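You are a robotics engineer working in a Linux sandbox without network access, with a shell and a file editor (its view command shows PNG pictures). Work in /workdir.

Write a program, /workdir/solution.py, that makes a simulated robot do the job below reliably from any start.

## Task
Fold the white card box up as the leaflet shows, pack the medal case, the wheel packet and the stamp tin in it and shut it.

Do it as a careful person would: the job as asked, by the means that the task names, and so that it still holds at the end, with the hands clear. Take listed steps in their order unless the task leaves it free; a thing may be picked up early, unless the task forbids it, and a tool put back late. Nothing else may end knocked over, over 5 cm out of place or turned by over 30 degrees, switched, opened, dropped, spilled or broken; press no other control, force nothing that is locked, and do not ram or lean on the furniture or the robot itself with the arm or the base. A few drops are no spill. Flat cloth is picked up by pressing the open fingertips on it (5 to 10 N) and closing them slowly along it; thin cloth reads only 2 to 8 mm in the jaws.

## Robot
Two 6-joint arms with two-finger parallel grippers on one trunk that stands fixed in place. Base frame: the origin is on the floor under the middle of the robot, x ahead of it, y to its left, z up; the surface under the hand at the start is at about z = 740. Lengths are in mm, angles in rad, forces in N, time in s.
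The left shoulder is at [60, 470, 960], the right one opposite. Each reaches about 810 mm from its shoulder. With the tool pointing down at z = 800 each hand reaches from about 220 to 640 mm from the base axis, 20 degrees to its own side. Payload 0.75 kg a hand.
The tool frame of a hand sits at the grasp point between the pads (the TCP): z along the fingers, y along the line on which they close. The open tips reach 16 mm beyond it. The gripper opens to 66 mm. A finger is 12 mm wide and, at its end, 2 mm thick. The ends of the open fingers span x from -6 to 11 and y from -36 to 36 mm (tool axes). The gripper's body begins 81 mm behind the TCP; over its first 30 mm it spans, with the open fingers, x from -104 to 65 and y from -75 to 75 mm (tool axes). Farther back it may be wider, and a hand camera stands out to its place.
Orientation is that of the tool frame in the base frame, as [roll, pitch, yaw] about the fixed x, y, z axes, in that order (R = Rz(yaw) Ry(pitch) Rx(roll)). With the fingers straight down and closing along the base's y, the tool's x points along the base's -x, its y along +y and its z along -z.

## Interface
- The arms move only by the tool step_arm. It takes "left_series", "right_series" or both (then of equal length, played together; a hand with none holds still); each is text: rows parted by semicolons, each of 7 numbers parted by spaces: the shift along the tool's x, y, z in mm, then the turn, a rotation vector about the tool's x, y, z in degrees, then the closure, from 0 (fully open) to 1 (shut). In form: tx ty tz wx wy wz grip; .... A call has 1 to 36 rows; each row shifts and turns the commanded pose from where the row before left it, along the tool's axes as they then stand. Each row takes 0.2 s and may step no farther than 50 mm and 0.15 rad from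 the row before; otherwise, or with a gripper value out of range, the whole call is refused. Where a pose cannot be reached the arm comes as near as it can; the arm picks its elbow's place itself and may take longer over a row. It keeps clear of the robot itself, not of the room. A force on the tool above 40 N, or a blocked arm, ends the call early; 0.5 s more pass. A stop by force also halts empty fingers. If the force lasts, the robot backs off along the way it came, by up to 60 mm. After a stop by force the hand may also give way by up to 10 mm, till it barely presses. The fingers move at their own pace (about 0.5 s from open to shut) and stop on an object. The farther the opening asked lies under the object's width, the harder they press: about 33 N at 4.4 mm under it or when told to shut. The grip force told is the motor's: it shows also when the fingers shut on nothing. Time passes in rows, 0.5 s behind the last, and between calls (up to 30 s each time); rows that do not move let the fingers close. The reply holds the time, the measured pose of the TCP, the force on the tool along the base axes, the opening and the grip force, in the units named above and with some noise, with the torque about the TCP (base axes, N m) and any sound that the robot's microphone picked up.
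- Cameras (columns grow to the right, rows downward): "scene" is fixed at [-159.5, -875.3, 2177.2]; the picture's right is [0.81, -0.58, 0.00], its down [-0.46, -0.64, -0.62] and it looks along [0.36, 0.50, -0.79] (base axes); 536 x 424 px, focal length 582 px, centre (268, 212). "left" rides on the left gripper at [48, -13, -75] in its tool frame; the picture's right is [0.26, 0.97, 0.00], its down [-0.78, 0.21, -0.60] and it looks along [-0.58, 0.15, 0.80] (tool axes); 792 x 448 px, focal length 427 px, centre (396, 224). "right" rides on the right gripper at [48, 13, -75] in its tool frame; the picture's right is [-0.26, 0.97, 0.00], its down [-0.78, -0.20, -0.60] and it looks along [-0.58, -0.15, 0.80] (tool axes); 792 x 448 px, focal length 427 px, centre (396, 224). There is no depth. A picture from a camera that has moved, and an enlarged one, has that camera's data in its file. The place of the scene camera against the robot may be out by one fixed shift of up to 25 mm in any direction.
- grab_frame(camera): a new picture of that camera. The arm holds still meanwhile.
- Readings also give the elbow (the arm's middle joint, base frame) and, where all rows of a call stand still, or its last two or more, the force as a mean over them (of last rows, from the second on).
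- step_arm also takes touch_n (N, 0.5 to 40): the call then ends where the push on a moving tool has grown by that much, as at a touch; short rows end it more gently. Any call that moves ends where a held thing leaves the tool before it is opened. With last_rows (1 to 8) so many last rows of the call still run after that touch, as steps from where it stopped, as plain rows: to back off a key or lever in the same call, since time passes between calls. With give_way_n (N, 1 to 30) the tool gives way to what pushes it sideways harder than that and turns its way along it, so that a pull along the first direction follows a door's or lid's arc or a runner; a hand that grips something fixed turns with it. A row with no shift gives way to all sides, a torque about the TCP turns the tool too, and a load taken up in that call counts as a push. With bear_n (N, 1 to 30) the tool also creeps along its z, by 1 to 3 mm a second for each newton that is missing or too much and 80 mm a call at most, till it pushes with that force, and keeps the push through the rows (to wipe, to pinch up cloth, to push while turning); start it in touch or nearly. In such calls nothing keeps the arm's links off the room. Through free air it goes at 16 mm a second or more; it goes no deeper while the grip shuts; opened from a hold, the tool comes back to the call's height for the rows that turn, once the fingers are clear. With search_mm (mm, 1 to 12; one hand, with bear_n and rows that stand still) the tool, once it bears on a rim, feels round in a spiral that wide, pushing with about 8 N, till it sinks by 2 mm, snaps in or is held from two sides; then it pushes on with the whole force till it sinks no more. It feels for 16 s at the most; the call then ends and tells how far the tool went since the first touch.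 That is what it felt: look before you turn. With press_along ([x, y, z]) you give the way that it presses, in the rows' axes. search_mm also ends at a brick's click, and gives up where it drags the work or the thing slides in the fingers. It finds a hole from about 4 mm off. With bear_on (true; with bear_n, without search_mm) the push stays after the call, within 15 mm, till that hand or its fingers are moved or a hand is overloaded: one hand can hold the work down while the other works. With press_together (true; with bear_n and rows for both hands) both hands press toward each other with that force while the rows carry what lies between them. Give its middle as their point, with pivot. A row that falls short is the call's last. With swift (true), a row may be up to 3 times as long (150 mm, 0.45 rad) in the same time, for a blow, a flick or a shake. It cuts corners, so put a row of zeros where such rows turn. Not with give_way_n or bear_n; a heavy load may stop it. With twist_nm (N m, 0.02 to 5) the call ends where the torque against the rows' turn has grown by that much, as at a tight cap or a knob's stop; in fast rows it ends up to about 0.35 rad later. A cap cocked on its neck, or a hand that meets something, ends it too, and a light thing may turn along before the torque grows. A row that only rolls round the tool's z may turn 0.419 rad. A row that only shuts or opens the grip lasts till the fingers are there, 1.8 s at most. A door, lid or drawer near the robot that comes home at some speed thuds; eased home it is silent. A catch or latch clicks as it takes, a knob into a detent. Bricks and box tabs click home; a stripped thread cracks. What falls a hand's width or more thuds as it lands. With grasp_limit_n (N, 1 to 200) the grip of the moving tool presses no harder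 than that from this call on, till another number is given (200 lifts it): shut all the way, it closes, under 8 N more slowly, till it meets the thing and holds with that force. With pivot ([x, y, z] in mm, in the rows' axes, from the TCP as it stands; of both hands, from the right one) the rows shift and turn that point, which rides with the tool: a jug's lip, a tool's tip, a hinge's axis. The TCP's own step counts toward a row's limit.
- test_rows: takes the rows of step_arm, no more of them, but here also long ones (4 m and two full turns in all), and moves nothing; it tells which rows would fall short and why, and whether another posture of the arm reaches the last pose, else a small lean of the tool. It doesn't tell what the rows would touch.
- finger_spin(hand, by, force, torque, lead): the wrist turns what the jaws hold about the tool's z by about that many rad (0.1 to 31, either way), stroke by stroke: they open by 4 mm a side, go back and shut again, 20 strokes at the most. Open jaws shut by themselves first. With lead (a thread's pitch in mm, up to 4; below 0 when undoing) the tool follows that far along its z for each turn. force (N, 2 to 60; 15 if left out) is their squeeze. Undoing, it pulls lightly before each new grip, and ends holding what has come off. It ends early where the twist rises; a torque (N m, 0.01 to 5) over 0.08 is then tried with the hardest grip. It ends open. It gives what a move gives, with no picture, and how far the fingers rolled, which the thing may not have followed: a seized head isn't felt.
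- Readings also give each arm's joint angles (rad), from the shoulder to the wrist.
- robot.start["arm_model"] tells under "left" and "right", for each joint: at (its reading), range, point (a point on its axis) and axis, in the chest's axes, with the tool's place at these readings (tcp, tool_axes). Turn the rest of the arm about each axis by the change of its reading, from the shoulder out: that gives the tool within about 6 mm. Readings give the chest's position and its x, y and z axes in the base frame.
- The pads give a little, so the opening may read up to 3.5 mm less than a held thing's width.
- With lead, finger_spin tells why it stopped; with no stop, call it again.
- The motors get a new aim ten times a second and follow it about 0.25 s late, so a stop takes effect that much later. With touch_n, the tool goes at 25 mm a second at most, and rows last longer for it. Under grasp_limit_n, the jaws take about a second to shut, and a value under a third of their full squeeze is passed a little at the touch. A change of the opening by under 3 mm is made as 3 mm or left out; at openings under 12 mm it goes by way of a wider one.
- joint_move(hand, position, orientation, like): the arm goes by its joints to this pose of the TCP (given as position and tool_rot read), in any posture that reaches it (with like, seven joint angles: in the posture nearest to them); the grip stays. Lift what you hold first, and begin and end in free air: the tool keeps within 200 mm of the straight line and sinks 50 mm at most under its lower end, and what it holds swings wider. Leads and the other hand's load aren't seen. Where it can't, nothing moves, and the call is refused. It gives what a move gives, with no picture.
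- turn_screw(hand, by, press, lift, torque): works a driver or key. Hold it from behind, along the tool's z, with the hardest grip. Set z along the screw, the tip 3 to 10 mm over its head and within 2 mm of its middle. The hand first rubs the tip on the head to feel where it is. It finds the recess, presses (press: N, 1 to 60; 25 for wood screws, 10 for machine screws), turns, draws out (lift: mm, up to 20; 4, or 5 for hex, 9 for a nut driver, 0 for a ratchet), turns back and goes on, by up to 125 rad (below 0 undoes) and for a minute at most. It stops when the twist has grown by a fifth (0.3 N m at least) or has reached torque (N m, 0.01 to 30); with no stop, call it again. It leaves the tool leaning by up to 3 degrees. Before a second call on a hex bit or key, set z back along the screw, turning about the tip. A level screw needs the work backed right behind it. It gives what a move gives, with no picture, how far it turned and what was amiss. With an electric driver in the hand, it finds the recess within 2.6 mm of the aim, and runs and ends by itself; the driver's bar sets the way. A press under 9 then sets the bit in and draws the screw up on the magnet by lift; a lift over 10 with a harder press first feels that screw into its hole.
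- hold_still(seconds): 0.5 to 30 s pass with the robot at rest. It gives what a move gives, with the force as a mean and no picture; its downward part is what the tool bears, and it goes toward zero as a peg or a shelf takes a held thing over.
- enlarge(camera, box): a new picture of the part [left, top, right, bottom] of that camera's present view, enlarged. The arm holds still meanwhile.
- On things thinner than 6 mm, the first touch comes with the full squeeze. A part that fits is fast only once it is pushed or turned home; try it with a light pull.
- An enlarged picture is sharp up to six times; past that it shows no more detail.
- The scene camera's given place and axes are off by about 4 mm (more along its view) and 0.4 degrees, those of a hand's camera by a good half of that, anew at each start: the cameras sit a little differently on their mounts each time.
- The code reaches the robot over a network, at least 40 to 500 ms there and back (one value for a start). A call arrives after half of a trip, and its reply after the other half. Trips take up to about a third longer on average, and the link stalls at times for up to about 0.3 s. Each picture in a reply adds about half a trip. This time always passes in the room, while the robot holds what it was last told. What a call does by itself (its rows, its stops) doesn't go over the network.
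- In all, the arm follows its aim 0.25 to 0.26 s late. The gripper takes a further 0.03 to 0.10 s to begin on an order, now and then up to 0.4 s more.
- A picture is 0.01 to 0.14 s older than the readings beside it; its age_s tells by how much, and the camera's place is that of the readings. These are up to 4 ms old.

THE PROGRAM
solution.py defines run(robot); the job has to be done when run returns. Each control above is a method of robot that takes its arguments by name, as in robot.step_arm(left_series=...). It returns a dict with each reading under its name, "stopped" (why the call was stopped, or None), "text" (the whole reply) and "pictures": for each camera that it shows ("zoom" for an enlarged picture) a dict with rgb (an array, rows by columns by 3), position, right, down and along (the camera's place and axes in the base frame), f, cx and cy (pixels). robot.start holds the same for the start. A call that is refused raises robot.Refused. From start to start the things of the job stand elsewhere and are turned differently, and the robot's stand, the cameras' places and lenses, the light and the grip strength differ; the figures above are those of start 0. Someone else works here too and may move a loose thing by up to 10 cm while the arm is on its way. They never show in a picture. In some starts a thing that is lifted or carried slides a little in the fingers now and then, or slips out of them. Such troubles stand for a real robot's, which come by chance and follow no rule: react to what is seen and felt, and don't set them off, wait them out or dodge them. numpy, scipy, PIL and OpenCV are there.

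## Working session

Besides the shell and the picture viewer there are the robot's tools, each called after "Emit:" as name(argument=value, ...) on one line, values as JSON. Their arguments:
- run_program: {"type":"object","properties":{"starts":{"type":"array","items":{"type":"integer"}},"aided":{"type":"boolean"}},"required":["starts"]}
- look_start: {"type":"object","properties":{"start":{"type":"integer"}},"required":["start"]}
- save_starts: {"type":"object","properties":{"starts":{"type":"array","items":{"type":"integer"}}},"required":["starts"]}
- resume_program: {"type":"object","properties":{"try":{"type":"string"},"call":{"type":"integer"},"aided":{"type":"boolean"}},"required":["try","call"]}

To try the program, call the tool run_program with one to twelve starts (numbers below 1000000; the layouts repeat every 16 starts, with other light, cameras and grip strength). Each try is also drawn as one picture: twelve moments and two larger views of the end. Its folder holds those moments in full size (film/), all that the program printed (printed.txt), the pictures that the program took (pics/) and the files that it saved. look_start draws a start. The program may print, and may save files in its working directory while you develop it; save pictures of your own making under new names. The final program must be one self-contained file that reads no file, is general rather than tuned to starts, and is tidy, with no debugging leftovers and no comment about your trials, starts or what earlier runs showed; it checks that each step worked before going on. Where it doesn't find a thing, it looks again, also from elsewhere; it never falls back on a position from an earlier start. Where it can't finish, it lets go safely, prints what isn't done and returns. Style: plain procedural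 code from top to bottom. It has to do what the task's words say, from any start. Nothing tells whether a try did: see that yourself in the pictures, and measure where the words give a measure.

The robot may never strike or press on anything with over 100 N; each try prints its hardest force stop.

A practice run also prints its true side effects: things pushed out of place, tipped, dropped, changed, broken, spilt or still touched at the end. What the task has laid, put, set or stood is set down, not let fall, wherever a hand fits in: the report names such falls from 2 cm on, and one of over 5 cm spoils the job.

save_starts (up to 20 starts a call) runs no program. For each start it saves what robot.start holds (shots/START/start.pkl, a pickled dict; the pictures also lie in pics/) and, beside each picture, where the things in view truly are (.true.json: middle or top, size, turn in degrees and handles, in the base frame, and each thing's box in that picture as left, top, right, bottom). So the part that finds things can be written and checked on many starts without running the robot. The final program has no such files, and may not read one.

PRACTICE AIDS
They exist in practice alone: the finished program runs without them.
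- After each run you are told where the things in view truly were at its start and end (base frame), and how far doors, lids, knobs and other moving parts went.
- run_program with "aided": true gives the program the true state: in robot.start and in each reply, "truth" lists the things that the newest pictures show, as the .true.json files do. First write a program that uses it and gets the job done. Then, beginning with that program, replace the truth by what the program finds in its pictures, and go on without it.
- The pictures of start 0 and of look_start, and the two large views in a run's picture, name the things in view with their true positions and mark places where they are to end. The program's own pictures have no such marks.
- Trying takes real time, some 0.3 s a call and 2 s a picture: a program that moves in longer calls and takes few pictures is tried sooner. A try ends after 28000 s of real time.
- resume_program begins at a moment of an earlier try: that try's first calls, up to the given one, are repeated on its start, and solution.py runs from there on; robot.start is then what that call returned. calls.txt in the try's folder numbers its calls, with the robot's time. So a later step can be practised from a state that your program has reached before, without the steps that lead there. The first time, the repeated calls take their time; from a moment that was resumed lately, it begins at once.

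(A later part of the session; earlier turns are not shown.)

```bash
cd /workdir; ls; ls src dev dev/old; wc -l src/*.py; cat src/a_base.py src/b_model.py
```

```text
__pycache__
dev
pics
runs
shots
solution.py
src
start0
tools_truth.py
dev:
L.py
a_base.py
b_model.py
c_vision.py
cal3.py
carve.py
d_motion.py
dbg.py
dry.py
e_box.py
f_fold.py
mk.sh
old
ortho.py
sheet.py
stiff.py
t.py
x1.py
x2.py
x3.py
x4.py
x_lib.py

dev/old:
cal1.py
cal2.py
e1.py
e2.py
e3.py
fr.py
kin.py
lib0.py
model.py
outl.py
piv.py
rect.py
x_close_071.py
x_earroll_074.py

src:
a_base.py
b_model.py
c_vision.py
d_room.py
e_plan.py
f_motion.py
g_look.py
  100 src/a_base.py
   92 src/b_model.py
  181 src/c_vision.py
  109 src/d_room.py
  137 src/e_plan.py
  214 src/f_motion.py
  147 src/g_look.py
  980 total
import re

import cv2
import numpy as np
from scipy.optimize import least_squares
from scipy.spatial.distance import cdist
from scipy.spatial.transform import Rotation

# ---------------------------------------------------------------- geometry and kinematics

HANDS = ('left', 'right')
SIDE = {'left': 1, 'right': -1}
TABLE = 740.0
TIP = 16.0                                  # the finger tips reach this far beyond the TCP
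UPPER, FORE, WRIST = np.hypot(60, 300), 300.0, 200.0
LIMITS = np.array([[-3.0, 3.0], [-1.75, 1.18], [0.3, 3.05], [-2.95, 2.95], [-1.75, 2.1], [-2.9, 2.9]])
X, Y, UP = np.eye(3)
GOODS = {'wheel packet': np.array([95.0, 40, 20]), 'stamp tin': np.array([75.0, 46, 18]),
         'medal case': np.array([54.0, 54, 20])}

state = {}                                  # everything that is known about the robot and the room


class Trouble(Exception):
    """A step that could not be done."""


def vec(*values):
    return np.array(values, float)


def unit(v):
    return np.asarray(v, float) / np.linalg.norm(v)


def rot_x(a):
    c, s = np.cos(a), np.sin(a)
    return np.array([[1, 0, 0], [0, c, -s], [0, s, c]])


def rot_y(a):
    c, s = np.cos(a), np.sin(a)
    return np.array([[c, 0, s], [0, 1, 0], [-s, 0, c]])


def rot_z(a):
    c, s = np.cos(a), np.sin(a)
    return np.array([[c, -s, 0], [s, c, 0], [0, 0, 1]])


def rot(v):
    return cv2.Rodrigues(np.asarray(v, float))[0]


def rot_vector(R):
    return Rotation.from_matrix(R).as_rotvec()


def wrap(a):
    return (a + np.pi) % (2 * np.pi) - np.pi


def axes(z, y):
    """Tool axes with the fingers along z, closing as nearly along y as they can."""
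    z = unit(z)
    y = unit(y - z * np.dot(y, z))
    return np.column_stack([np.cross(y, z), y, z])


def shoulder(hand):
    return vec(60, 470 * SIDE[hand], 960)


def forward(hand, q):
    """TCP and tool axes for six joint angles."""
    s = SIDE[hand]
    R = rot_z(-s * q[0]) @ rot_y(q[1])
    p = shoulder(hand) + R @ vec(60, 0, 300)
    R = R @ rot_y(q[2] - np.pi / 2)
    p = p + FORE * R[:, 0]
    R = R @ rot_x(-s * q[3]) @ rot_y(q[4]) @ rot_x(-s * q[5])
    return p + WRIST * R[:, 0], R @ rot_y(np.pi / 2)


def inverse(hand, p, R, like=None, strict=True):
    """Joint angles for a pose of the TCP, or None where it is out of reach."""
    s = SIDE[hand]
    w = p - WRIST * R[:, 2] - shoulder(hand)
    d = np.linalg.norm(w)
    if strict and not 150 < d < UPPER + FORE:
        return None
    turn, lean = np.arctan2(w[1], w[0]), np.arctan2(np.hypot(w[0], w[1]), w[2])
    upper = lean - np.arccos(np.clip((UPPER ** 2 + d * d - FORE ** 2) / (2 * UPPER * d), -1, 1))
    fore = lean + np.arccos(np.clip((FORE ** 2 + d * d - UPPER ** 2) / (2 * FORE * d), -1, 1))
    upper -= np.arctan2(60, 300)
    M = (rot_z(turn) @ rot_y(fore - np.pi / 2)).T @ R @ rot_y(-np.pi / 2)
    both = [vec(-s * turn, upper, fore - upper, -s * np.arctan2(k * M[1, 0], -k * M[2, 0]),
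                k * np.arccos(np.clip(M[0, 0], -1, 1)), -s * np.arctan2(k * M[0, 1], k * M[0, 2])) for k in (1, -1)]
    q = both[0] if like is None else min(both, key=lambda q: np.abs(q - like)[3:5].sum())
    return q if not strict or np.all((q > LIMITS[:, 0]) & (q < LIMITS[:, 1])) else None


# ---------------------------------------------------------------- the card blank
# Box frame: origin on the table under the middle of the base, y toward the lid, z up.

CARD = 3.0


def mirrored(outline):
    return [(-x, y) for x, y in outline][::-1]


def symmetric(half):
    return half + mirrored(half)


SIDE_WALL = [(86.6, -78.2), (134.6, -78.2), (134.6, 78.2), (86.6, 78.2)]
FRONT_EAR = [(89.9, -138.6), (122.4, -138.6), (132.4, -118.8), (132.4, -78.2), (89.9, -78.2)]
BACK_EAR = [(89.9, 78.2), (132.4, 78.2), (132.4, 113.7), (122.4, 133.6), (89.9, 133.6)]
WING = [(81.9, 136.4), (89.5, 137.5), (97.8, 142.8), (105.8, 151.6), (113.8, 163.8), (121.9, 179.8),
        (121.9, 260.6), (81.9, 276.4)]
SLOT = [(29.2, -77.8), (29.2, -73.2), (66.2, -73.2), (66.2, -77.8)]
# name: the panel it hangs on, a point on the crease, the crease's direction, the outline when flat
PANELS = {
    'base': (None, None, None, symmetric([(86.6, -81.5), (86.6, 81.7)])),
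    'side+': ('base', (86.6, 0), (0, -1), SIDE_WALL),
    'side-': ('base', (-86.6, 0), (0, 1), mirrored(SIDE_WALL)),
    'front ear+': ('side+', (0, -78.2), (-1, 0), FRONT_EAR),
    'front ear-': ('side-', (0, -78.2), (-1, 0), mirrored(FRONT_EAR)),
    'back ear+': ('side+', (0, 78.2), (1, 0), BACK_EAR),
    'back ear-': ('side-', (0, 78.2), (1, 0), mirrored(BACK_EAR)),
    'front': ('base', (0, -81.5), (-1, 0), symmetric([(88, -129.5), (88, -88.5), (86.3, -81.5)])),
    'top': ('front', (0, -129.5), (-1, 0), symmetric([(83.6, -136.3), (83.6, -129.5)])),
    'inner': ('top', (0, -136.3), (-1, 0), symmetric([(29.6, -182.8), (32.2, -185.8), (63, -185.8), (65.3, -182.8),
                                                      (80.5, -182.8), (83.6, -143), (83.6, -136.3)])),
    'back': ('base', (0, 81.7), (1, 0), symmetric([(86.5, 81.7), (86.5, 129.7)])),
    'lid': ('back', (0, 129.7), (1, 0), symmetric([(82.6, 129.7), (82.6, 282.8)])),
    'wing+': ('lid', (81.9, 0), (0, -1), WING),
    'wing-': ('lid', (-81.9, 0), (0, 1), mirrored(WING)),
    'flap': ('lid', (0, 282.8), (1, 0), symmetric([(77, 282.8), (65, 322.8)])),
}
NAMES = list(PANELS)


def panel_frames(folds):
    """Rotation and shift of each panel in the box frame, for fold angles in degrees."""
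    frames = {}
    for name, (parent, point, direction, _) in PANELS.items():
        if parent is None:
            R, c = rot_x(-np.radians(folds.get('tilt', 0.0))), vec(*PANELS['lid'][1], 0)
            frames[name] = R, c - R @ c + CARD / 2 * UP
            continue
        R, t = frames[parent]
        a, c = np.radians(folds.get(name, 0.0)), vec(*point, 0)
        Q = rot_x(a * direction[0]) if direction[0] else rot_y(a * direction[1])
        frames[name] = R @ Q, t + R @ (c - Q @ c)
    return frames


def within(outline, points):
    x, y = points[..., 0], points[..., 1]
    result = np.zeros(x.shape, bool)
    for (x0, y0), (x1, y1) in zip(outline, outline[1:] + outline[:1]):
        if y0 != y1:
            result ^= ((y0 > y) != (y1 > y)) & (x < (x1 - x0) * (y - y0) / (y1 - y0) + x0)
    return result


def edge_samples():
    """Points along all panel edges: panel, place, outward normal, whether cut, whether beside a slit."""
    rows = []
    for index, name in enumerate(NAMES):
        for outline in [PANELS[name][3]] + ([SLOT, mirrored(SLOT)] if name == 'base' else []):
            for a, b in zip(np.array(outline), np.array(outline[1:] + outline[:1])):
                length = np.linalg.norm(b - a)
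                d, count = (b - a) / length, int((length - 2) / 4)
                rows += [[index, *(a + d * (1 + (k + 0.5) / count * (length - 2))), 0, d[1], -d[0], 0]
                         for k in range(count)]
    rows = np.array(rows)
    place, normal = rows[:, 1:4], rows[:, 4:]
    joined = np.any([within(p[3], place + normal) for p in PANELS.values()], axis=0)
    slit = np.any([within(p[3], place + 6 * normal) for p in PANELS.values()], axis=0)
    cut = ~joined | within(SLOT, np.c_[np.abs((place + normal)[:, 0]), (place + normal)[:, 1]])
    return rows[:, 0].astype(int), place, normal, cut, slit


EDGE_PANEL, EDGE_PLACE, EDGE_NORMAL, EDGE_CUT, EDGE_SLIT = edge_samples()


def box_frame(box):
    """Rotation and origin of the box frame for a box at (x, y, yaw)."""
    return rot_z(box[2]), vec(box[0], box[1], TABLE)
```

```bash
cd /workdir; cat src/c_vision.py src/d_room.py
```

```text
# ---------------------------------------------------------------- cameras


def project(camera, points):
    place, R, f, cx, cy = camera
    d = (points - place) @ R
    depth = np.maximum(d[..., 2], 1.0)
    return np.stack([cx - 0.5 + f * d[..., 0] / depth, cy - 0.5 + f * d[..., 1] / depth], -1)


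def sample(image, uv):
    return cv2.remap(image, uv[..., 0].astype('f4'), uv[..., 1].astype('f4'), cv2.INTER_LINEAR)


def read_pose(hand):
    reply = state['reply']
    return (vec(*reply[hand + '_position']), Rotation.from_euler('xyz', reply[hand + '_tool_rot']).as_matrix())


def read_joints(hand):
    coarse = np.delete(state['reply'][hand + '_joint angles'], 2)
    return inverse(hand, *read_pose(hand), like=coarse, strict=False)


def take_view(name, window=None):
    """A new picture, with what is needed to work out where it was taken from."""
    robot = state['robot']
    if window is None:
        picture = robot.grab_frame(camera=name)['pictures'][name]
    else:
        picture = robot.enlarge(camera=name, box=window)['pictures']['zoom']
    rgb = cv2.GaussianBlur(picture['rgb'].astype('f4'), (0, 0), 0.8)
    R = Rotation.from_matrix(np.column_stack([picture['right'], picture['down'], picture['along']])).as_matrix()
    view = {'name': name, 'rgb': rgb, 'lens': (picture['f'], picture['cx'], picture['cy']),
            'place': vec(*picture['position']), 'axes': R}
    if name in HANDS:
        p, T = read_pose(name)
        view.update(joints=read_joints(name), place=T.T @ (view['place'] - p), axes=T.T @ R)
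    bright = cv2.morphologyEx(rgb.max(2), cv2.MORPH_CLOSE, np.ones((9, 9)))
    view['clear'] = cv2.erode((bright > 0.42 * np.percentile(bright, 85)).astype('f4'), np.ones((3, 3)))
    return view


def weight_loads(q):
    """About the torques (N m) that the arm's weight puts on the shoulder, the elbow and the wrist."""
    wrist = 0.6 * np.sin(q[1] + q[2] + q[4] * np.cos(q[3]))
    elbow = 3.3 * np.sin(q[1] + q[2]) + wrist
    return 5.5 * np.sin(q[1] + 0.2) + elbow, elbow, wrist


def joint_error(q, errors):
    """What to add to the joint readings: a fixed offset each, and a sag that grows with the load."""
    top, elbow, wrist = weight_loads(q)
    return errors[6:12] + vec(0, errors[12] * (top - 7), errors[13] * (elbow - 3), 0, errors[14] * wrist, 0)


def view_camera(view, errors=None):
    """The camera of a view, corrected by the errors of its mount and of the arm's joint readings."""
    errors = state['errors'][view['name']] if errors is None else errors
    place, R = view['place'] + errors[:3], rot(errors[3:6]) @ view['axes']
    if view['name'] in HANDS:
        p, T = forward(view['name'], view['joints'] + joint_error(view['joints'], errors))
        place, R = p + T @ place, T @ R
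    return (place, R) + view['lens']


def whiteness(view):
    """+1 on white card, -1 on the wooden table, 0 where the robot hides both."""
    rgb, clear = view['rgb'], view['clear']
    ratio = (rgb[..., 2] + 5) / (rgb[..., 0] + 5)
    seen = ratio[(clear > 0) & (ratio < 1.25)]
    limit = np.clip(np.mean(np.percentile(seen, [8, 92])), 0.55, 0.75) if seen.size else 0.65
    return np.clip((ratio - limit) * 8, -1, 1).astype('f4') * clear


def table_grid(step):
    y, x = np.meshgrid(np.arange(-760, 760, step), np.arange(60, 860, step))
    return np.stack([x, y, np.full(x.shape, TABLE + CARD)], -1).astype(float)


def search_blank(view):
    """Best match of the flat blank's outline anywhere on the table: (x, y, yaw) and its score."""
    step, half = 4.0, 76
    grid = table_grid(step)
    image = np.pad(sample(whiteness(view), project(view_camera(view), grid)), half)
    best, middle = (-1.0, None), vec(0, 68, 0)
    for yaw in np.radians(np.arange(0, 360, 3)):
        shape = np.zeros((2 * half + 1, 2 * half + 1), 'u1')
        for panel in PANELS.values():
            corners = (np.pad(panel[3], ((0, 0), (0, 1))) - middle) @ rot_z(yaw).T
            cv2.fillPoly(shape, [np.round((corners[:, 1::-1] / step + half) * 16).astype('i4')], 1, shift=4)
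        ring = np.ones((7, 7), 'u1')
        template = 2.0 * shape - cv2.dilate(shape, ring) - 0.85 * cv2.erode(shape, ring)
        score = cv2.matchTemplate(image, template.astype('f4'), cv2.TM_CCORR) / np.abs(template).sum()
        at = np.unravel_index(score.argmax(), score.shape)
        if score[at] > best[0]:
            best = score[at], vec(*(grid[at] - rot_z(yaw) @ middle)[:2], wrap(yaw))
    return best[1], best[0]


def match_edges(view, camera, points, outward, along, reach):
    """Look across each edge point for the step from card to something darker."""
    uv = project(camera, points)
    t = project(camera, points + along) - uv
    n = np.c_[t[:, 1], -t[:, 0]] / (np.linalg.norm(t, axis=1)[:, None] + 1e-9)
    n *= np.sign(((project(camera, points + outward) - uv) * n).sum(1))[:, None]
    s = np.arange(-reach - 2, reach + 2.1, 0.5)
    lines = uv[:, None] + s[:, None] * n[:, None]
    blue, clear = sample(view['rgb'][..., 2], lines), sample(view['clear'], lines) > 0.99
    fall = (blue[:, :-2] - blue[:, 2:]) * clear[:, :-2] * clear[:, 2:]
    k, i = np.clip(fall.argmax(1), 1, fall.shape[1] - 2), np.arange(len(uv))
    a, b, c = fall[i, k - 1], fall[i, k], fall[i, k + 1]
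    offset = s[k + 1] + 0.5 * np.clip(0.5 * (a - c) / (a - 2 * b + c - 1e-6), -1, 1)
    found = (b > 6) & (a > 0) & (c > 0) & (np.abs(offset) < reach + 0.5)
    return uv + offset[:, None] * n, n, found


def match_flat(view, box, swing):
    """Tie the flat blank's outline to a view whose aim may be off by swing (rad); None if that fails."""
    R, origin = box_frame(box)
    local = EDGE_PLACE[EDGE_CUT] + CARD * UP
    points, outward, open_edge = local @ R.T + origin, EDGE_NORMAL[EDGE_CUT] @ R.T, ~EDGE_SLIT[EDGE_CUT]
    place, A, *lens = view_camera(view)
    white = cv2.GaussianBlur(whiteness(view), (0, 0), 2.5)
    tilts = np.arange(-swing, swing + 1e-6, 5 / lens[0])
    best = (-1e9, None)
    for roll in np.arange(-round(swing / 0.04), round(swing / 0.04) + 1) * 0.04:
        turns = np.array([A @ vec(a, b, roll) for a in tilts for b in tilts])
        aims = Rotation.from_rotvec(turns).as_matrix() @ A
        score = sum(sign * sample(white, project((place, aims, *lens), (points - 4 * sign * outward)[open_edge])).sum(1)
                    for sign in (1, -1))
        if score.max() > best[0]:
            best = score.max(), turns[score.argmax()]

    def camera(x):
        return (place + x[:3], rot(x[3:] / 200) @ A, *lens)

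    x = np.r_[0, 0, 0, best[1] * 200]
    for reach in (20, 14, 10, 6, 4, 3, 3):
        uv, n, found = match_edges(view, camera(x), points, outward, np.cross(UP, outward), reach)
        found &= open_edge | (reach < 8)
        if found.sum() < 60:
            return None
        fit = least_squares(lambda x: np.r_[((project(camera(x), points[found]) - uv[found]) * n[found]).sum(1),
                                            0.02 * x[:3]], x, loss='cauchy', f_scale=max(0.5, reach / 6))
        x = fit.x
    good = np.flatnonzero(found)[np.abs(fit.fun[:-3]) < 1.2]
    if len(good) < max(60, 0.85 * found.sum()):
        return None
    tie = {key: view[key] for key in view if key not in ('rgb', 'clear')}
    tie.update(points=local[good], uv=uv[good], normals=n[good])
    return tie


ERROR_SPREAD = np.r_[2.5, 2.5, 2.5, np.radians([0.2, 0.2, 0.2, 1.0, 0.3, 0.4, 1.5, 1.5, 4.0, 0.1, 0.1, 0.3])]
SCENE_SPREAD = np.r_[15, 15, 15, np.radians([0.5, 0.5, 0.5])]


def adjust(ties):
    """Solve for the blank's place and the errors of all cameras and joints; False if the ties disagree."""
    scale = np.r_[50, 50, 0.2, SCENE_SPREAD, ERROR_SPREAD, ERROR_SPREAD]

    def unpack(x):
        x = x * scale
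        return state['box'] + x[:3], {'scene': x[3:9], 'left': x[9:24], 'right': x[24:]}

    def misfits(x):
        box, errors = unpack(x)
        R, origin = box_frame(box)
        return [((project(view_camera(t, errors[t['name']]), t['points'] @ R.T + origin) - t['uv'])
                 * t['normals']).sum(1) for t in ties]

    x = np.r_[0, 0, 0, state['errors']['scene'], state['errors']['left'], state['errors']['right']] / scale
    fit = least_squares(lambda x: np.concatenate([m * np.sqrt(40 / len(m)) for m in misfits(x)] + [x]), x,
                        loss='soft_l1')
    agree = max(np.sqrt(np.mean(m ** 2)) for m in misfits(fit.x)) < 2.0 and np.abs(fit.x).max() < 6
    if agree:
        state['box'], state['errors'] = unpack(fit.x)
    return agree


# ---------------------------------------------------------------- seeing the goods, the leaflet and the bare table

COLOURS = {'wheel packet': (0, 14, 0.55), 'stamp tin': (118, 50, 0.28), 'medal case': (232, 36, 0.22)}


def coloured(view, hue, tolerance, saturation):
    """Pixels within tolerance (degrees) of a hue that have at least this saturation."""
    h, s, v = cv2.split(cv2.cvtColor(view['rgb'] / 255, cv2.COLOR_RGB2HSV))
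    return ((np.abs((h - hue + 180) % 360 - 180) < tolerance) & (s > saturation) & (s * v > 0.03)).astype('u1')


def good_corners(name, place):
    """The corners of a good; its place is the middle of its underside and its yaw."""
    corners = np.array([[x, y, z] for z in (0, 1) for x in (-0.5, 0.5) for y in (-0.5, 0.5)])
    return place[:3] + corners * GOODS[name] @ rot_z(place[3]).T


def fill(mask, uv):
    cv2.fillPoly(mask, [np.round(np.clip(uv, -9e3, 9e3) * 16).astype('i4')], 1, shift=4)
    return mask


def climb(score, x, ways, sizes):
    """Step from x along the ways, by ever smaller steps, for as long as the score grows."""
    best = score(x)
    for size in sizes:
        before = -np.inf
        while best > before:
            before = best
            for step in np.vstack([ways, -ways]) * size:
                value = score(x + step)
                if value > best:
                    best, x = value, x + step
    return x


def find_good(view, name, floor=TABLE):
    """The place of a good that lies at the height floor, and how well (0 to 1) the picture bears that out."""
    camera, size, grid = view_camera(view), GOODS[name], table_grid(4.0)
    grid[..., 2] = floor + size[2] / 2
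    found = cv2.morphologyEx(coloured(view, *COLOURS[name]), cv2.MORPH_OPEN, np.ones((2, 2)))
    plan = cv2.morphologyEx(sample(found, project(camera, grid)), cv2.MORPH_CLOSE, np.ones((5, 5)))
    count, labels, stats, _ = cv2.connectedComponentsWithStats(plan)
    misfit = np.abs(np.log(stats[1:, 4] * 16 / (1.4 * size[0] * size[1])))
    if count < 2 or misfit.min() > 1.5:
        return None, 0.0
    middle = grid[labels == 1 + misfit.argmin()].mean(0)
    around = project(camera, middle + (size[0] / 2 + 25) * np.array([level(a) for a in range(0, 360, 30)]))
    pixels = cv2.findNonZero(found * fill(np.zeros_like(found), around))
    blob = fill(np.zeros_like(found), cv2.convexHull(pixels)[:, 0])
    votes = np.where(blob, 1, -view['clear']).astype('f4')

    def outline(place):
        uv = project(camera, good_corners(name, place)).astype('f4')
        return fill(np.zeros_like(found), cv2.convexHull(uv)[:, 0])

    def score(place):
        return votes[outline(place).view(bool)].sum()

    place = max((vec(*middle[:2], floor, yaw) for yaw in np.radians(np.arange(0, 180, 10))), key=score)
    place = climb(score, place, np.diag([1, 1, 0, 0.02])[[0, 1, 3]], (8, 4, 2, 1, 0.5))
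    return place, (outline(place) & blob).sum() / (outline(place) | blob).sum()


def table_map(views, images):
    """The mean of images, one for each view, over the table; 0 where no view shows it."""
    grid, total, weight = table_grid(4.0), 0.0, 1e-6
    for view, image in zip(views, images):
        uv = project(view_camera(view), grid)
        total, weight = total + sample(image * view['clear'], uv), weight + sample(view['clear'], uv)
    return total / weight


def blank_cover(points, box, margin):
    """Which points lie over the flat blank at the place box, or within margin of it."""
    R, origin = box_frame(box)
    return gaps((points - origin) @ R * [1, 1, 0], np.eye(3), np.zeros((1, 3)), PANEL_LOW, PANEL_HIGH).min(1) <= margin


def find_leaflet(views):
    """The leaflet as a block that leans back from its foot, the line where the table turns white behind the blank."""
    grid = table_grid(4.0)
    white = table_map(views, [whiteness(view) for view in views])
    white[blank_cover(grid.reshape(-1, 3), state['box'], 6).reshape(white.shape) | (grid[..., 0] < 380)] = 0
    offsets = np.stack(np.meshgrid(*[np.arange(-60, 61) * 4.0] * 2, [0], indexing='ij'), -1)[:, :, 0]
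    best = (0.25, [])
    for yaw in np.radians(np.arange(-44, 45, 2)):
        depth, side, _ = np.moveaxis(offsets @ rot_z(yaw), -1, 0)
        template = 2.0 * ((depth > 0) & (depth < 24) & (abs(side) < 200)) - ((abs(depth) < 24) & (abs(side) < 225))
        score = cv2.filter2D(white, -1, template / np.abs(template).sum(), borderType=cv2.BORDER_CONSTANT)
        if score.max() > best[0]:
            foot = grid[np.unravel_index(score.argmax(), score.shape)]
            best = score.max(), [(rot_z(yaw) @ rot_y(0.5), foot, vec(0, -208, 0), vec(160, 208, 340))]
    return best[1]


def find_table(views):
    """Points on the table that are well away from its edges and from strange things."""
    grid = table_grid(4.0)
    points = grid.reshape(-1, 3)
    table = table_map(views, [coloured(view, 32, 12, 0.33) for view in views]).ravel() > 0.6
    table |= blank_cover(points, state['box'], 10)
    for place in state['goods'].values():
        table |= np.linalg.norm(points - place[:3], axis=1) < 75
    table = cv2.morphologyEx(table.reshape(grid.shape[:2]).astype('u1'), cv2.MORPH_CLOSE, np.ones((5, 5)))
    inside = cv2.distanceTransform(table, cv2.DIST_L2, 3) * 4 > 80
    return grid[::5, ::5][inside[::5, ::5]] - CARD * UP
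```

```bash
cd /workdir; cat src/e_plan.py src/f_motion.py
```

```text
# ---------------------------------------------------------------- choosing postures that reach and keep clear
# A pose is (TCP, tool axes, opening, push): the push is the force that the finger tips are to exert there.

NO_PUSH = np.zeros(3)
# The hand as balls (x, y, z, radius) in the tool frame; a finger's y counts from its pad.
PALM = np.array([[x, y, -83, 21] for x in (-21, 21) for y in (-59, -20, 20, 59)]
                + [[46, 0, -80, 24], [-62, 0, -113, 27], [-88, 0, -113, 27],
                   [0, 0, -125, 44], [0, 0, -165, 38], [0, 0, -200, 42]], float)
FINGER = np.array([[x, y, z, y] for xs, y, z in (((0, 7), 3, 11), ((-3, 7), 6, -2), ((-7, 8), 8.5, -14),
                                                   ((-9, 9), 11, -28), ((-8, 8), 14, -46)) for x in xs], float)
PLATFORM = (np.eye(3), np.zeros(3), vec(-400, -600, 783), vec(175, 600, 833))
PANEL_LOW = np.array([[*np.min(panel[3], 0), -CARD / 2] for panel in PANELS.values()])
PANEL_HIGH = np.array([[*np.max(panel[3], 0), CARD / 2] for panel in PANELS.values()])
EASY, HARD = 12.0, 40.0                     # costs up to which a plan is good, and is still tried


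def lean(degrees, heading):
    """The way the fingers point when they lean from straight down toward the level direction heading."""
    a = np.radians(degrees)
    return np.sin(a) * heading - np.cos(a) * UP


def level(degrees):
    return vec(np.cos(np.radians(degrees)), np.sin(np.radians(degrees)), 0)


def at(tip, T, opening=0.0, push=NO_PUSH):
    """Pose with the middle between the finger tips at tip and tool axes T, all in the box frame."""
    R, origin = box_frame(state['box'])
    return origin + R @ (tip - TIP * T[:, 2]), R @ T, opening, R @ push


def lowest_corner(T):
    """From the middle of a finger's end to its lowest corner."""
    return (3.5 - 5.5 * np.clip(T[2, 0] / 0.05, -1, 1)) * T[:, 0]


def pad_at(point, T, facing, opening, push=NO_PUSH):
    """Pose with the lowest corner of the pad that looks along facing at point."""
    return at(point + np.sign(facing @ T[:, 1]) * opening / 2 * T[:, 1] - lowest_corner(T), T, opening, push)


def backed(pose, distance, opening=None):
    """The pose drawn back along the fingers, pushing on nothing."""
    return pose[0] - distance * pose[1][:, 2], pose[1], pose[2] if opening is None else opening, NO_PUSH


def raised(pose, height):
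    return pose[0] + height * UP, pose[1], pose[2], NO_PUSH


def balls(hand, q, opening):
    """The arm from the elbow on as balls (x, y, z, radius) in the base frame; the fingers come last."""
    p, R = forward(hand, q)
    finger = FINGER + [0, opening / 2, 0, 0]
    local = np.vstack([PALM, finger, finger * [1, -1, 1, 1]])
    elbow = shoulder(hand) + rot_z(-SIDE[hand] * q[0]) @ rot_y(q[1]) @ vec(60, 0, 300)
    arm = elbow + np.outer([0, 0.2, 0.4, 0.6, 0.8], p - WRIST * R[:, 2] - elbow)
    return np.column_stack([np.vstack([arm, p + local[:, :3] @ R.T]), np.append(np.full(5, 42.0), local[:, 3])])


def card_shape(folds, touched=()):
    """The panels' axes and origins in the box frame, and which of them the fingers are to keep off."""
    Q, t = (np.array(each) for each in zip(*panel_frames({**state['folds'], **folds}).values()))
    standing = (Q[:, 2, 2] < 0.99) | (t[:, 2] > 12 + CARD)
    return Q, t, standing & np.array([name not in touched for name in NAMES])


def room_blocks():
    """The robot's platform, the leaflet and the goods: axes, origins, and two opposite corners of each."""
    goods = [(rot_z(place[3]), place[:3], -GOODS[name] * [0.5, 0.5, 0], GOODS[name] * [0.5, 0.5, 1])
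             for name, place in state['goods'].items()]
    return [np.array(each) for each in zip(PLATFORM, *state['leaflet'], *goods)]


def gaps(points, Q, t, low, high):
    """Distance of each point from each block."""
    local = ((points[None] - t[:, None]) @ Q).swapaxes(0, 1)
    return np.sqrt((np.maximum(np.maximum(low - local, local - high), 0) ** 2).sum(-1))


def tightness(body, shapes, other=None, berth=-2.0):
    """How many mm are lacking for the balls of an arm to be clear of everything; the fingers need only berth."""
    points, radii, solid = body[:, :3], body[:, 3:], len(body) - 2 * len(FINGER)
    room, height = room_blocks(), points[:, 2:] - radii - TABLE
    margins = np.where(room[3][:, 2] > 50, 14, 4)
    margins[0] = 24
    lack = [np.max(margins + radii - gaps(points, *room)), 12 - height[:solid].min(), berth - height.min()]
    R, origin = box_frame(state['box'])
    for Q, t, shunned in shapes:
        gap = gaps((points - origin) @ R, Q, t, PANEL_LOW, PANEL_HIGH) - radii
        lack += [max(8, berth) - gap[:solid].min(), berth - gap[solid:, shunned].min(initial=99)]
    if other is not None:
        lack.append(22 - np.min(cdist(points, other[:, :3]) - radii - other[:, 3]))
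    return max(0.0, *lack)


def strain(q):
    """A cost for joints near their ends, an arm at full stretch and a wrist that is nearly straight."""
    margin = np.minimum(q - LIMITS[:, 0], LIMITS[:, 1] - q).min()
    return 60 * max(0, 0.25 - margin) + 30 * max(0, 0.85 - q[2]) + 60 * max(0, 0.4 - q[4]) \
        + 4 * max(0, abs(q[3]) - 1.3) + 0.3 * abs(q[5])


def judge(hand, steps, other=None, bound=np.inf):
    """Cost of a series of (pose, shapes of the card) for a hand, and the balls that it sweeps."""
    joints = [None]
    for pose, _ in steps:
        q = inverse(hand, *pose[:2], like=joints[-1])
        if q is None or strain(q) >= bound or (len(joints) > 1 and np.abs(q - joints[-1]).max() > 2.0):
            return np.inf, None
        joints.append(q)
    cost, swept = 0.0, []
    for q, (pose, shapes) in zip(joints[1:], steps):
        swept.append(balls(hand, q, pose[2]))
        cost = max(cost, strain(q) + 2 * tightness(swept[-1], shapes, other))
        if cost >= bound:
            return np.inf, None
    return cost, np.vstack(swept)


def choose(hand, options, steps_of, other=None, bound=HARD):
    """The best of the options (price, option): its cost, the option and the balls that it sweeps."""
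    best = (np.inf, None, None)
    for price, option in sorted(options, key=lambda each: each[0]):
        if price >= bound:
            break
        cost, swept = judge(hand, steps_of(option), other, bound - price)
        if cost < np.inf:
            best, bound = (price + cost, option, swept), price + cost
    return best


def other_hand(hand):
    return HANDS[1 - HANDS.index(hand)]


# ---------------------------------------------------------------- moving

# How far each joint comes to rest from its command, after moving up and after moving down.
LAG_RISING = np.radians([-0.08, 0.40, 0.03, -0.30, -0.17, -0.10])
LAG_FALLING = np.radians([0.08, 0.70, 0.75, 0.13, 0.18, 0.15])
LAG_PER_LOAD = np.radians([0, 0.21, 0, 0, 0, 0])      # more after moving down, for each N m at the shoulder
STIFFNESS = vec(72, 265, 240, 70, 70, 20) * 1000      # of the joints, in N mm a radian


def joints_now(hand):
    q = read_joints(hand)
    return q + joint_error(q, state['errors'][hand])


def pose_now(hand):
    return (*forward(hand, joints_now(hand)), state['opening'][hand], NO_PUSH)


def pose_aimed(hand):
    return (*forward(hand, state['aim'][hand]), state['opening'][hand], NO_PUSH)


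def body_now(hand):
    return balls(hand, state['aim'][hand], state['opening'][hand])


def jaws(hand):
    return state['reply'][hand + '_opening']


def tips(pose):
    return pose[0] + TIP * pose[1][:, 2]


def tip_rates(hand, q):
    """How the finger tips move with each joint."""
    places = np.array([tips(forward(hand, q + d)) for d in np.vstack([np.zeros(6), 1e-4 * np.eye(6)])])
    return (places[1:] - places[0]) / 1e-4


def wait(seconds):
    state['reply'] = state['robot'].hold_still(seconds=seconds)


def take_over(hand):
    """Carry on from where the hand is, its command being its reading."""
    state['command'][hand] = read_pose(hand)
    state['aim'][hand] = joints_now(hand)
    state['lag'][hand] = np.zeros(6)
    state['trim'][hand] = np.zeros(6)
    state['push'][hand] = NO_PUSH


def anchor():
    """Make the hands' commands known, by ordering them to where they are in free air."""
    for hand in HANDS:
        take_over(hand)
        reply = state['reply']
        state['reply'] = state['robot'].joint_move(hand=hand, position=list(reply[hand + '_position']),
                                                   orientation=list(reply[hand + '_tool_rot']),
                                                   like=list(reply[hand + '_joint angles']))
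    state['adrift'] = False


def rows_for(hand, path):
    """The rows for a path, allowing for the joints' errors, lag and give, and the hand's state after them."""
    (p, R), aim, lag, rows = state['command'][hand], state['aim'][hand], state['lag'][hand], []
    for q, opening, push in path:
        if np.any(q != aim):
            lag = np.clip(lag - 4 * (q - aim), LAG_RISING, LAG_FALLING + LAG_PER_LOAD * weight_loads(q)[0])
        off = joint_error(q, state['errors'][hand]) + lag + state['trim'][hand]
        p1, R1 = forward(hand, q - off + tip_rates(hand, q) @ push / STIFFNESS)
        rows.append([*R.T @ (p1 - p), *np.degrees(rot_vector(R.T @ R1)), np.clip(1 - opening / 66, 0, 1)])
        p, R, aim = p1, R1, q
    text = '; '.join(' '.join('%.3f' % value for value in row) for row in rows)
    return text, dict(command=(p, R), aim=aim, lag=lag, opening=path[-1][1], push=path[-1][2])


def play(paths, loose=False, **options):
    """Run paths of (true joint angles, opening, push), one entry a row.

    With loose it does not matter if what was between the fingers comes free."""
    while any(paths.values()):
        count = min(36, max(len(path) for path in paths.values()))
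        series = {hand: rows_for(hand, (path + path[-1:] * count)[:count]) for hand, path in paths.items() if path}
        reply = state['robot'].step_arm(**{hand + '_series': text for hand, (text, _) in series.items()}, **options)
        state['reply'], stopped = reply, reply['stopped']
        for hand, (_, after) in series.items():
            for key, value in after.items():
                state[key][hand] = value
        if stopped and loose and 'left the tool' in stopped:
            count = int((re.findall(r'row (\d+)', stopped) or [count])[0])
            state['command'] = {hand: read_pose(hand) for hand in HANDS}
            paths = {hand: paths.get(hand, [])[count:] or [row_now(hand)] for hand in HANDS}
            continue
        if stopped:
            for hand in HANDS:
                take_over(hand)
        shortfalls = [float(mm) for mm in re.findall(r'short by ([\d.]+) mm', reply['text'])]
        state['adrift'] |= bool(stopped or shortfalls)
        if stopped or max(shortfalls, default=0) > 4:
            raise Trouble(stopped or 'an arm fell short of its aim')
        paths = {hand: path[count:] for hand, path in paths.items()}


def row_now(hand):
    return state['aim'][hand], state['opening'][hand], state['push'][hand]


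def straight_path(hand, row, pose, step):
    """Rows from a row to a pose along a straight line, step mm each."""
    (q, opening0, push0), (p1, R1, opening1, push1) = row, pose
    p0, R0 = forward(hand, q)
    turn, path = rot_vector(R0.T @ R1), []
    count = int(np.ceil(max(np.linalg.norm(p1 - p0) / step, np.linalg.norm(turn) / min(0.1, step / 70),
                            np.linalg.norm(push1 - push0) / 4, 0.5)))
    for s in np.arange(1, count + 1) / count:
        before, q = q, inverse(hand, p0 + s * (p1 - p0), R0 @ rot(s * turn), like=q)
        if q is None or np.abs(q - before).max() > 0.6:
            raise Trouble('the %s hand cannot reach %s' % (hand, np.round(p1)))
        path.append((q, opening0 + s * (opening1 - opening0), push0 + s * (push1 - push0)))
    return path


def move_both(poses, step=8.0, **options):
    """Move hands in step with each other, each along straight lines through its own list of poses."""
    paths = {hand: [row_now(hand)] for hand in poses}
    for k in range(max(len(each) for each in poses.values())):
        legs = {hand: straight_path(hand, paths[hand][-1], each[min(k, len(each) - 1)], step)
                for hand, each in poses.items()}
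        count = max(len(leg) for leg in legs.values())
        for hand, leg in legs.items():
            paths[hand] += [leg[((i + 1) * len(leg) - 1) // count] for i in range(count)]
    play({hand: path[1:] for hand, path in paths.items()}, **options)


def move(hand, *poses, step=8.0, **options):
    move_both({hand: poses}, step, **options)


def follow(hand, poses, limit, extra=NO_PUSH):
    """Move through poses, pushing by up to limit harder where the tips lag; gives that extra push."""
    for p, R, opening, push in poses:
        move(hand, (p, R, opening, push + extra), step=3, loose=True)
        rates = tip_rates(hand, state['aim'][hand])
        lag = tips(pose_aimed(hand)) - tips(pose_now(hand))
        extra = extra + 0.5 * np.linalg.solve(rates.T @ (rates / STIFFNESS[:, None]), lag)
        extra = extra * limit / max(limit, np.linalg.norm(extra))
    return extra


def trim(*hands):
    """Allow from now on for how far these hands, which touch nothing, have come to rest from their aim."""
    for hand in hands:
        state['trim'][hand] = np.clip(state['trim'][hand] + joints_now(hand) - state['aim'][hand], -0.02, 0.02)


def swing(hand, corners):
    """Joint angles, one set a row, that lead through these postures with all joints moving together."""
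    joints = []
    for a, b in zip(corners, corners[1:]):
        poses = [forward(hand, q) for q in np.linspace(a, b, 9)]
        pace = max(max(np.linalg.norm(v[0] - u[0]) / 30, np.linalg.norm(v[1] - u[1]) / 0.145)
                   for u, v in zip(poses, poses[1:]))
        joints += list(np.linspace(a, b, int(np.ceil(8 * pace)) + 1)[1:])
    return joints or corners[-1:]


def travel(hand, pose):
    """Take the hand to a pose by a way that is clear of everything."""
    start, goal = state['aim'][hand], inverse(hand, *pose[:2])
    if goal is None:
        raise Trouble('the %s hand cannot reach %s' % (hand, np.round(pose[0])))
    shapes, other, rng = [card_shape({})], body_now(other_hand(hand)), np.random.default_rng(0)
    upward, best = vec(0, -1, 0.6, 0, 0.3, 0), (np.inf, None)
    for size in np.linspace(0, 1, 40):
        detour = size * rng.normal(0, [0.3, 0, 0.3, 0, 0.3, 0])
        corners = [np.clip(q + np.sqrt(size) * rng.uniform(0, 0.8) * upward + detour, *LIMITS.T) for q in (start, goal)]
        joints = swing(hand, [start, *corners, goal])
        lack = sum(tightness(balls(hand, q, pose[2]), shapes, other, 14) + 99 * max(0, 0.25 - q[4]) for q in joints)
        if lack + 0.1 * len(joints) < best[0]:
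            best = lack + 0.1 * len(joints), joints
        if lack < 2:
            break
    play({hand: [(q, pose[2], NO_PUSH) for q in best[1]]}, loose=True)


def park(*hands):
    for hand in hands:
        travel(hand, (vec(330, 450 * SIDE[hand], 1010), axes(-UP, Y), 66.0, NO_PUSH))


def let_go():
    """Ease off, open the fingers and draw the hands back, whatever they were doing."""
    for hand in sorted(HANDS, key=lambda hand: hand == state['holder']):
        pose = backed(pose_now(hand), 0, min(66.0, jaws(hand) + 22))
        if tips(pose)[2] < TABLE + 220:
            for each in (pose, raised(backed(pose, 30), 5), raised(backed(pose, 60), 25)):
                try:
                    move(hand, each, step=5, loose=True, grasp_limit_n=200)
                except (Trouble, state['robot'].Refused):
                    pass
    state['holder'] = None
    state['folds']['tilt'] = 0.0


def begin(robot):
    state.update(robot=robot, reply=robot.start, command={}, aim={}, lag={}, trim={}, push={}, holder=None,
                 opening={hand: 66.0 for hand in HANDS}, box=vec(410, 0, 0), goods={}, leaflet=[],
                 folds={name: 0.0 for name in NAMES[1:] + ['tilt']},
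                 errors={'scene': np.zeros(6), 'left': np.zeros(15), 'right': np.zeros(15)})
    anchor()
```

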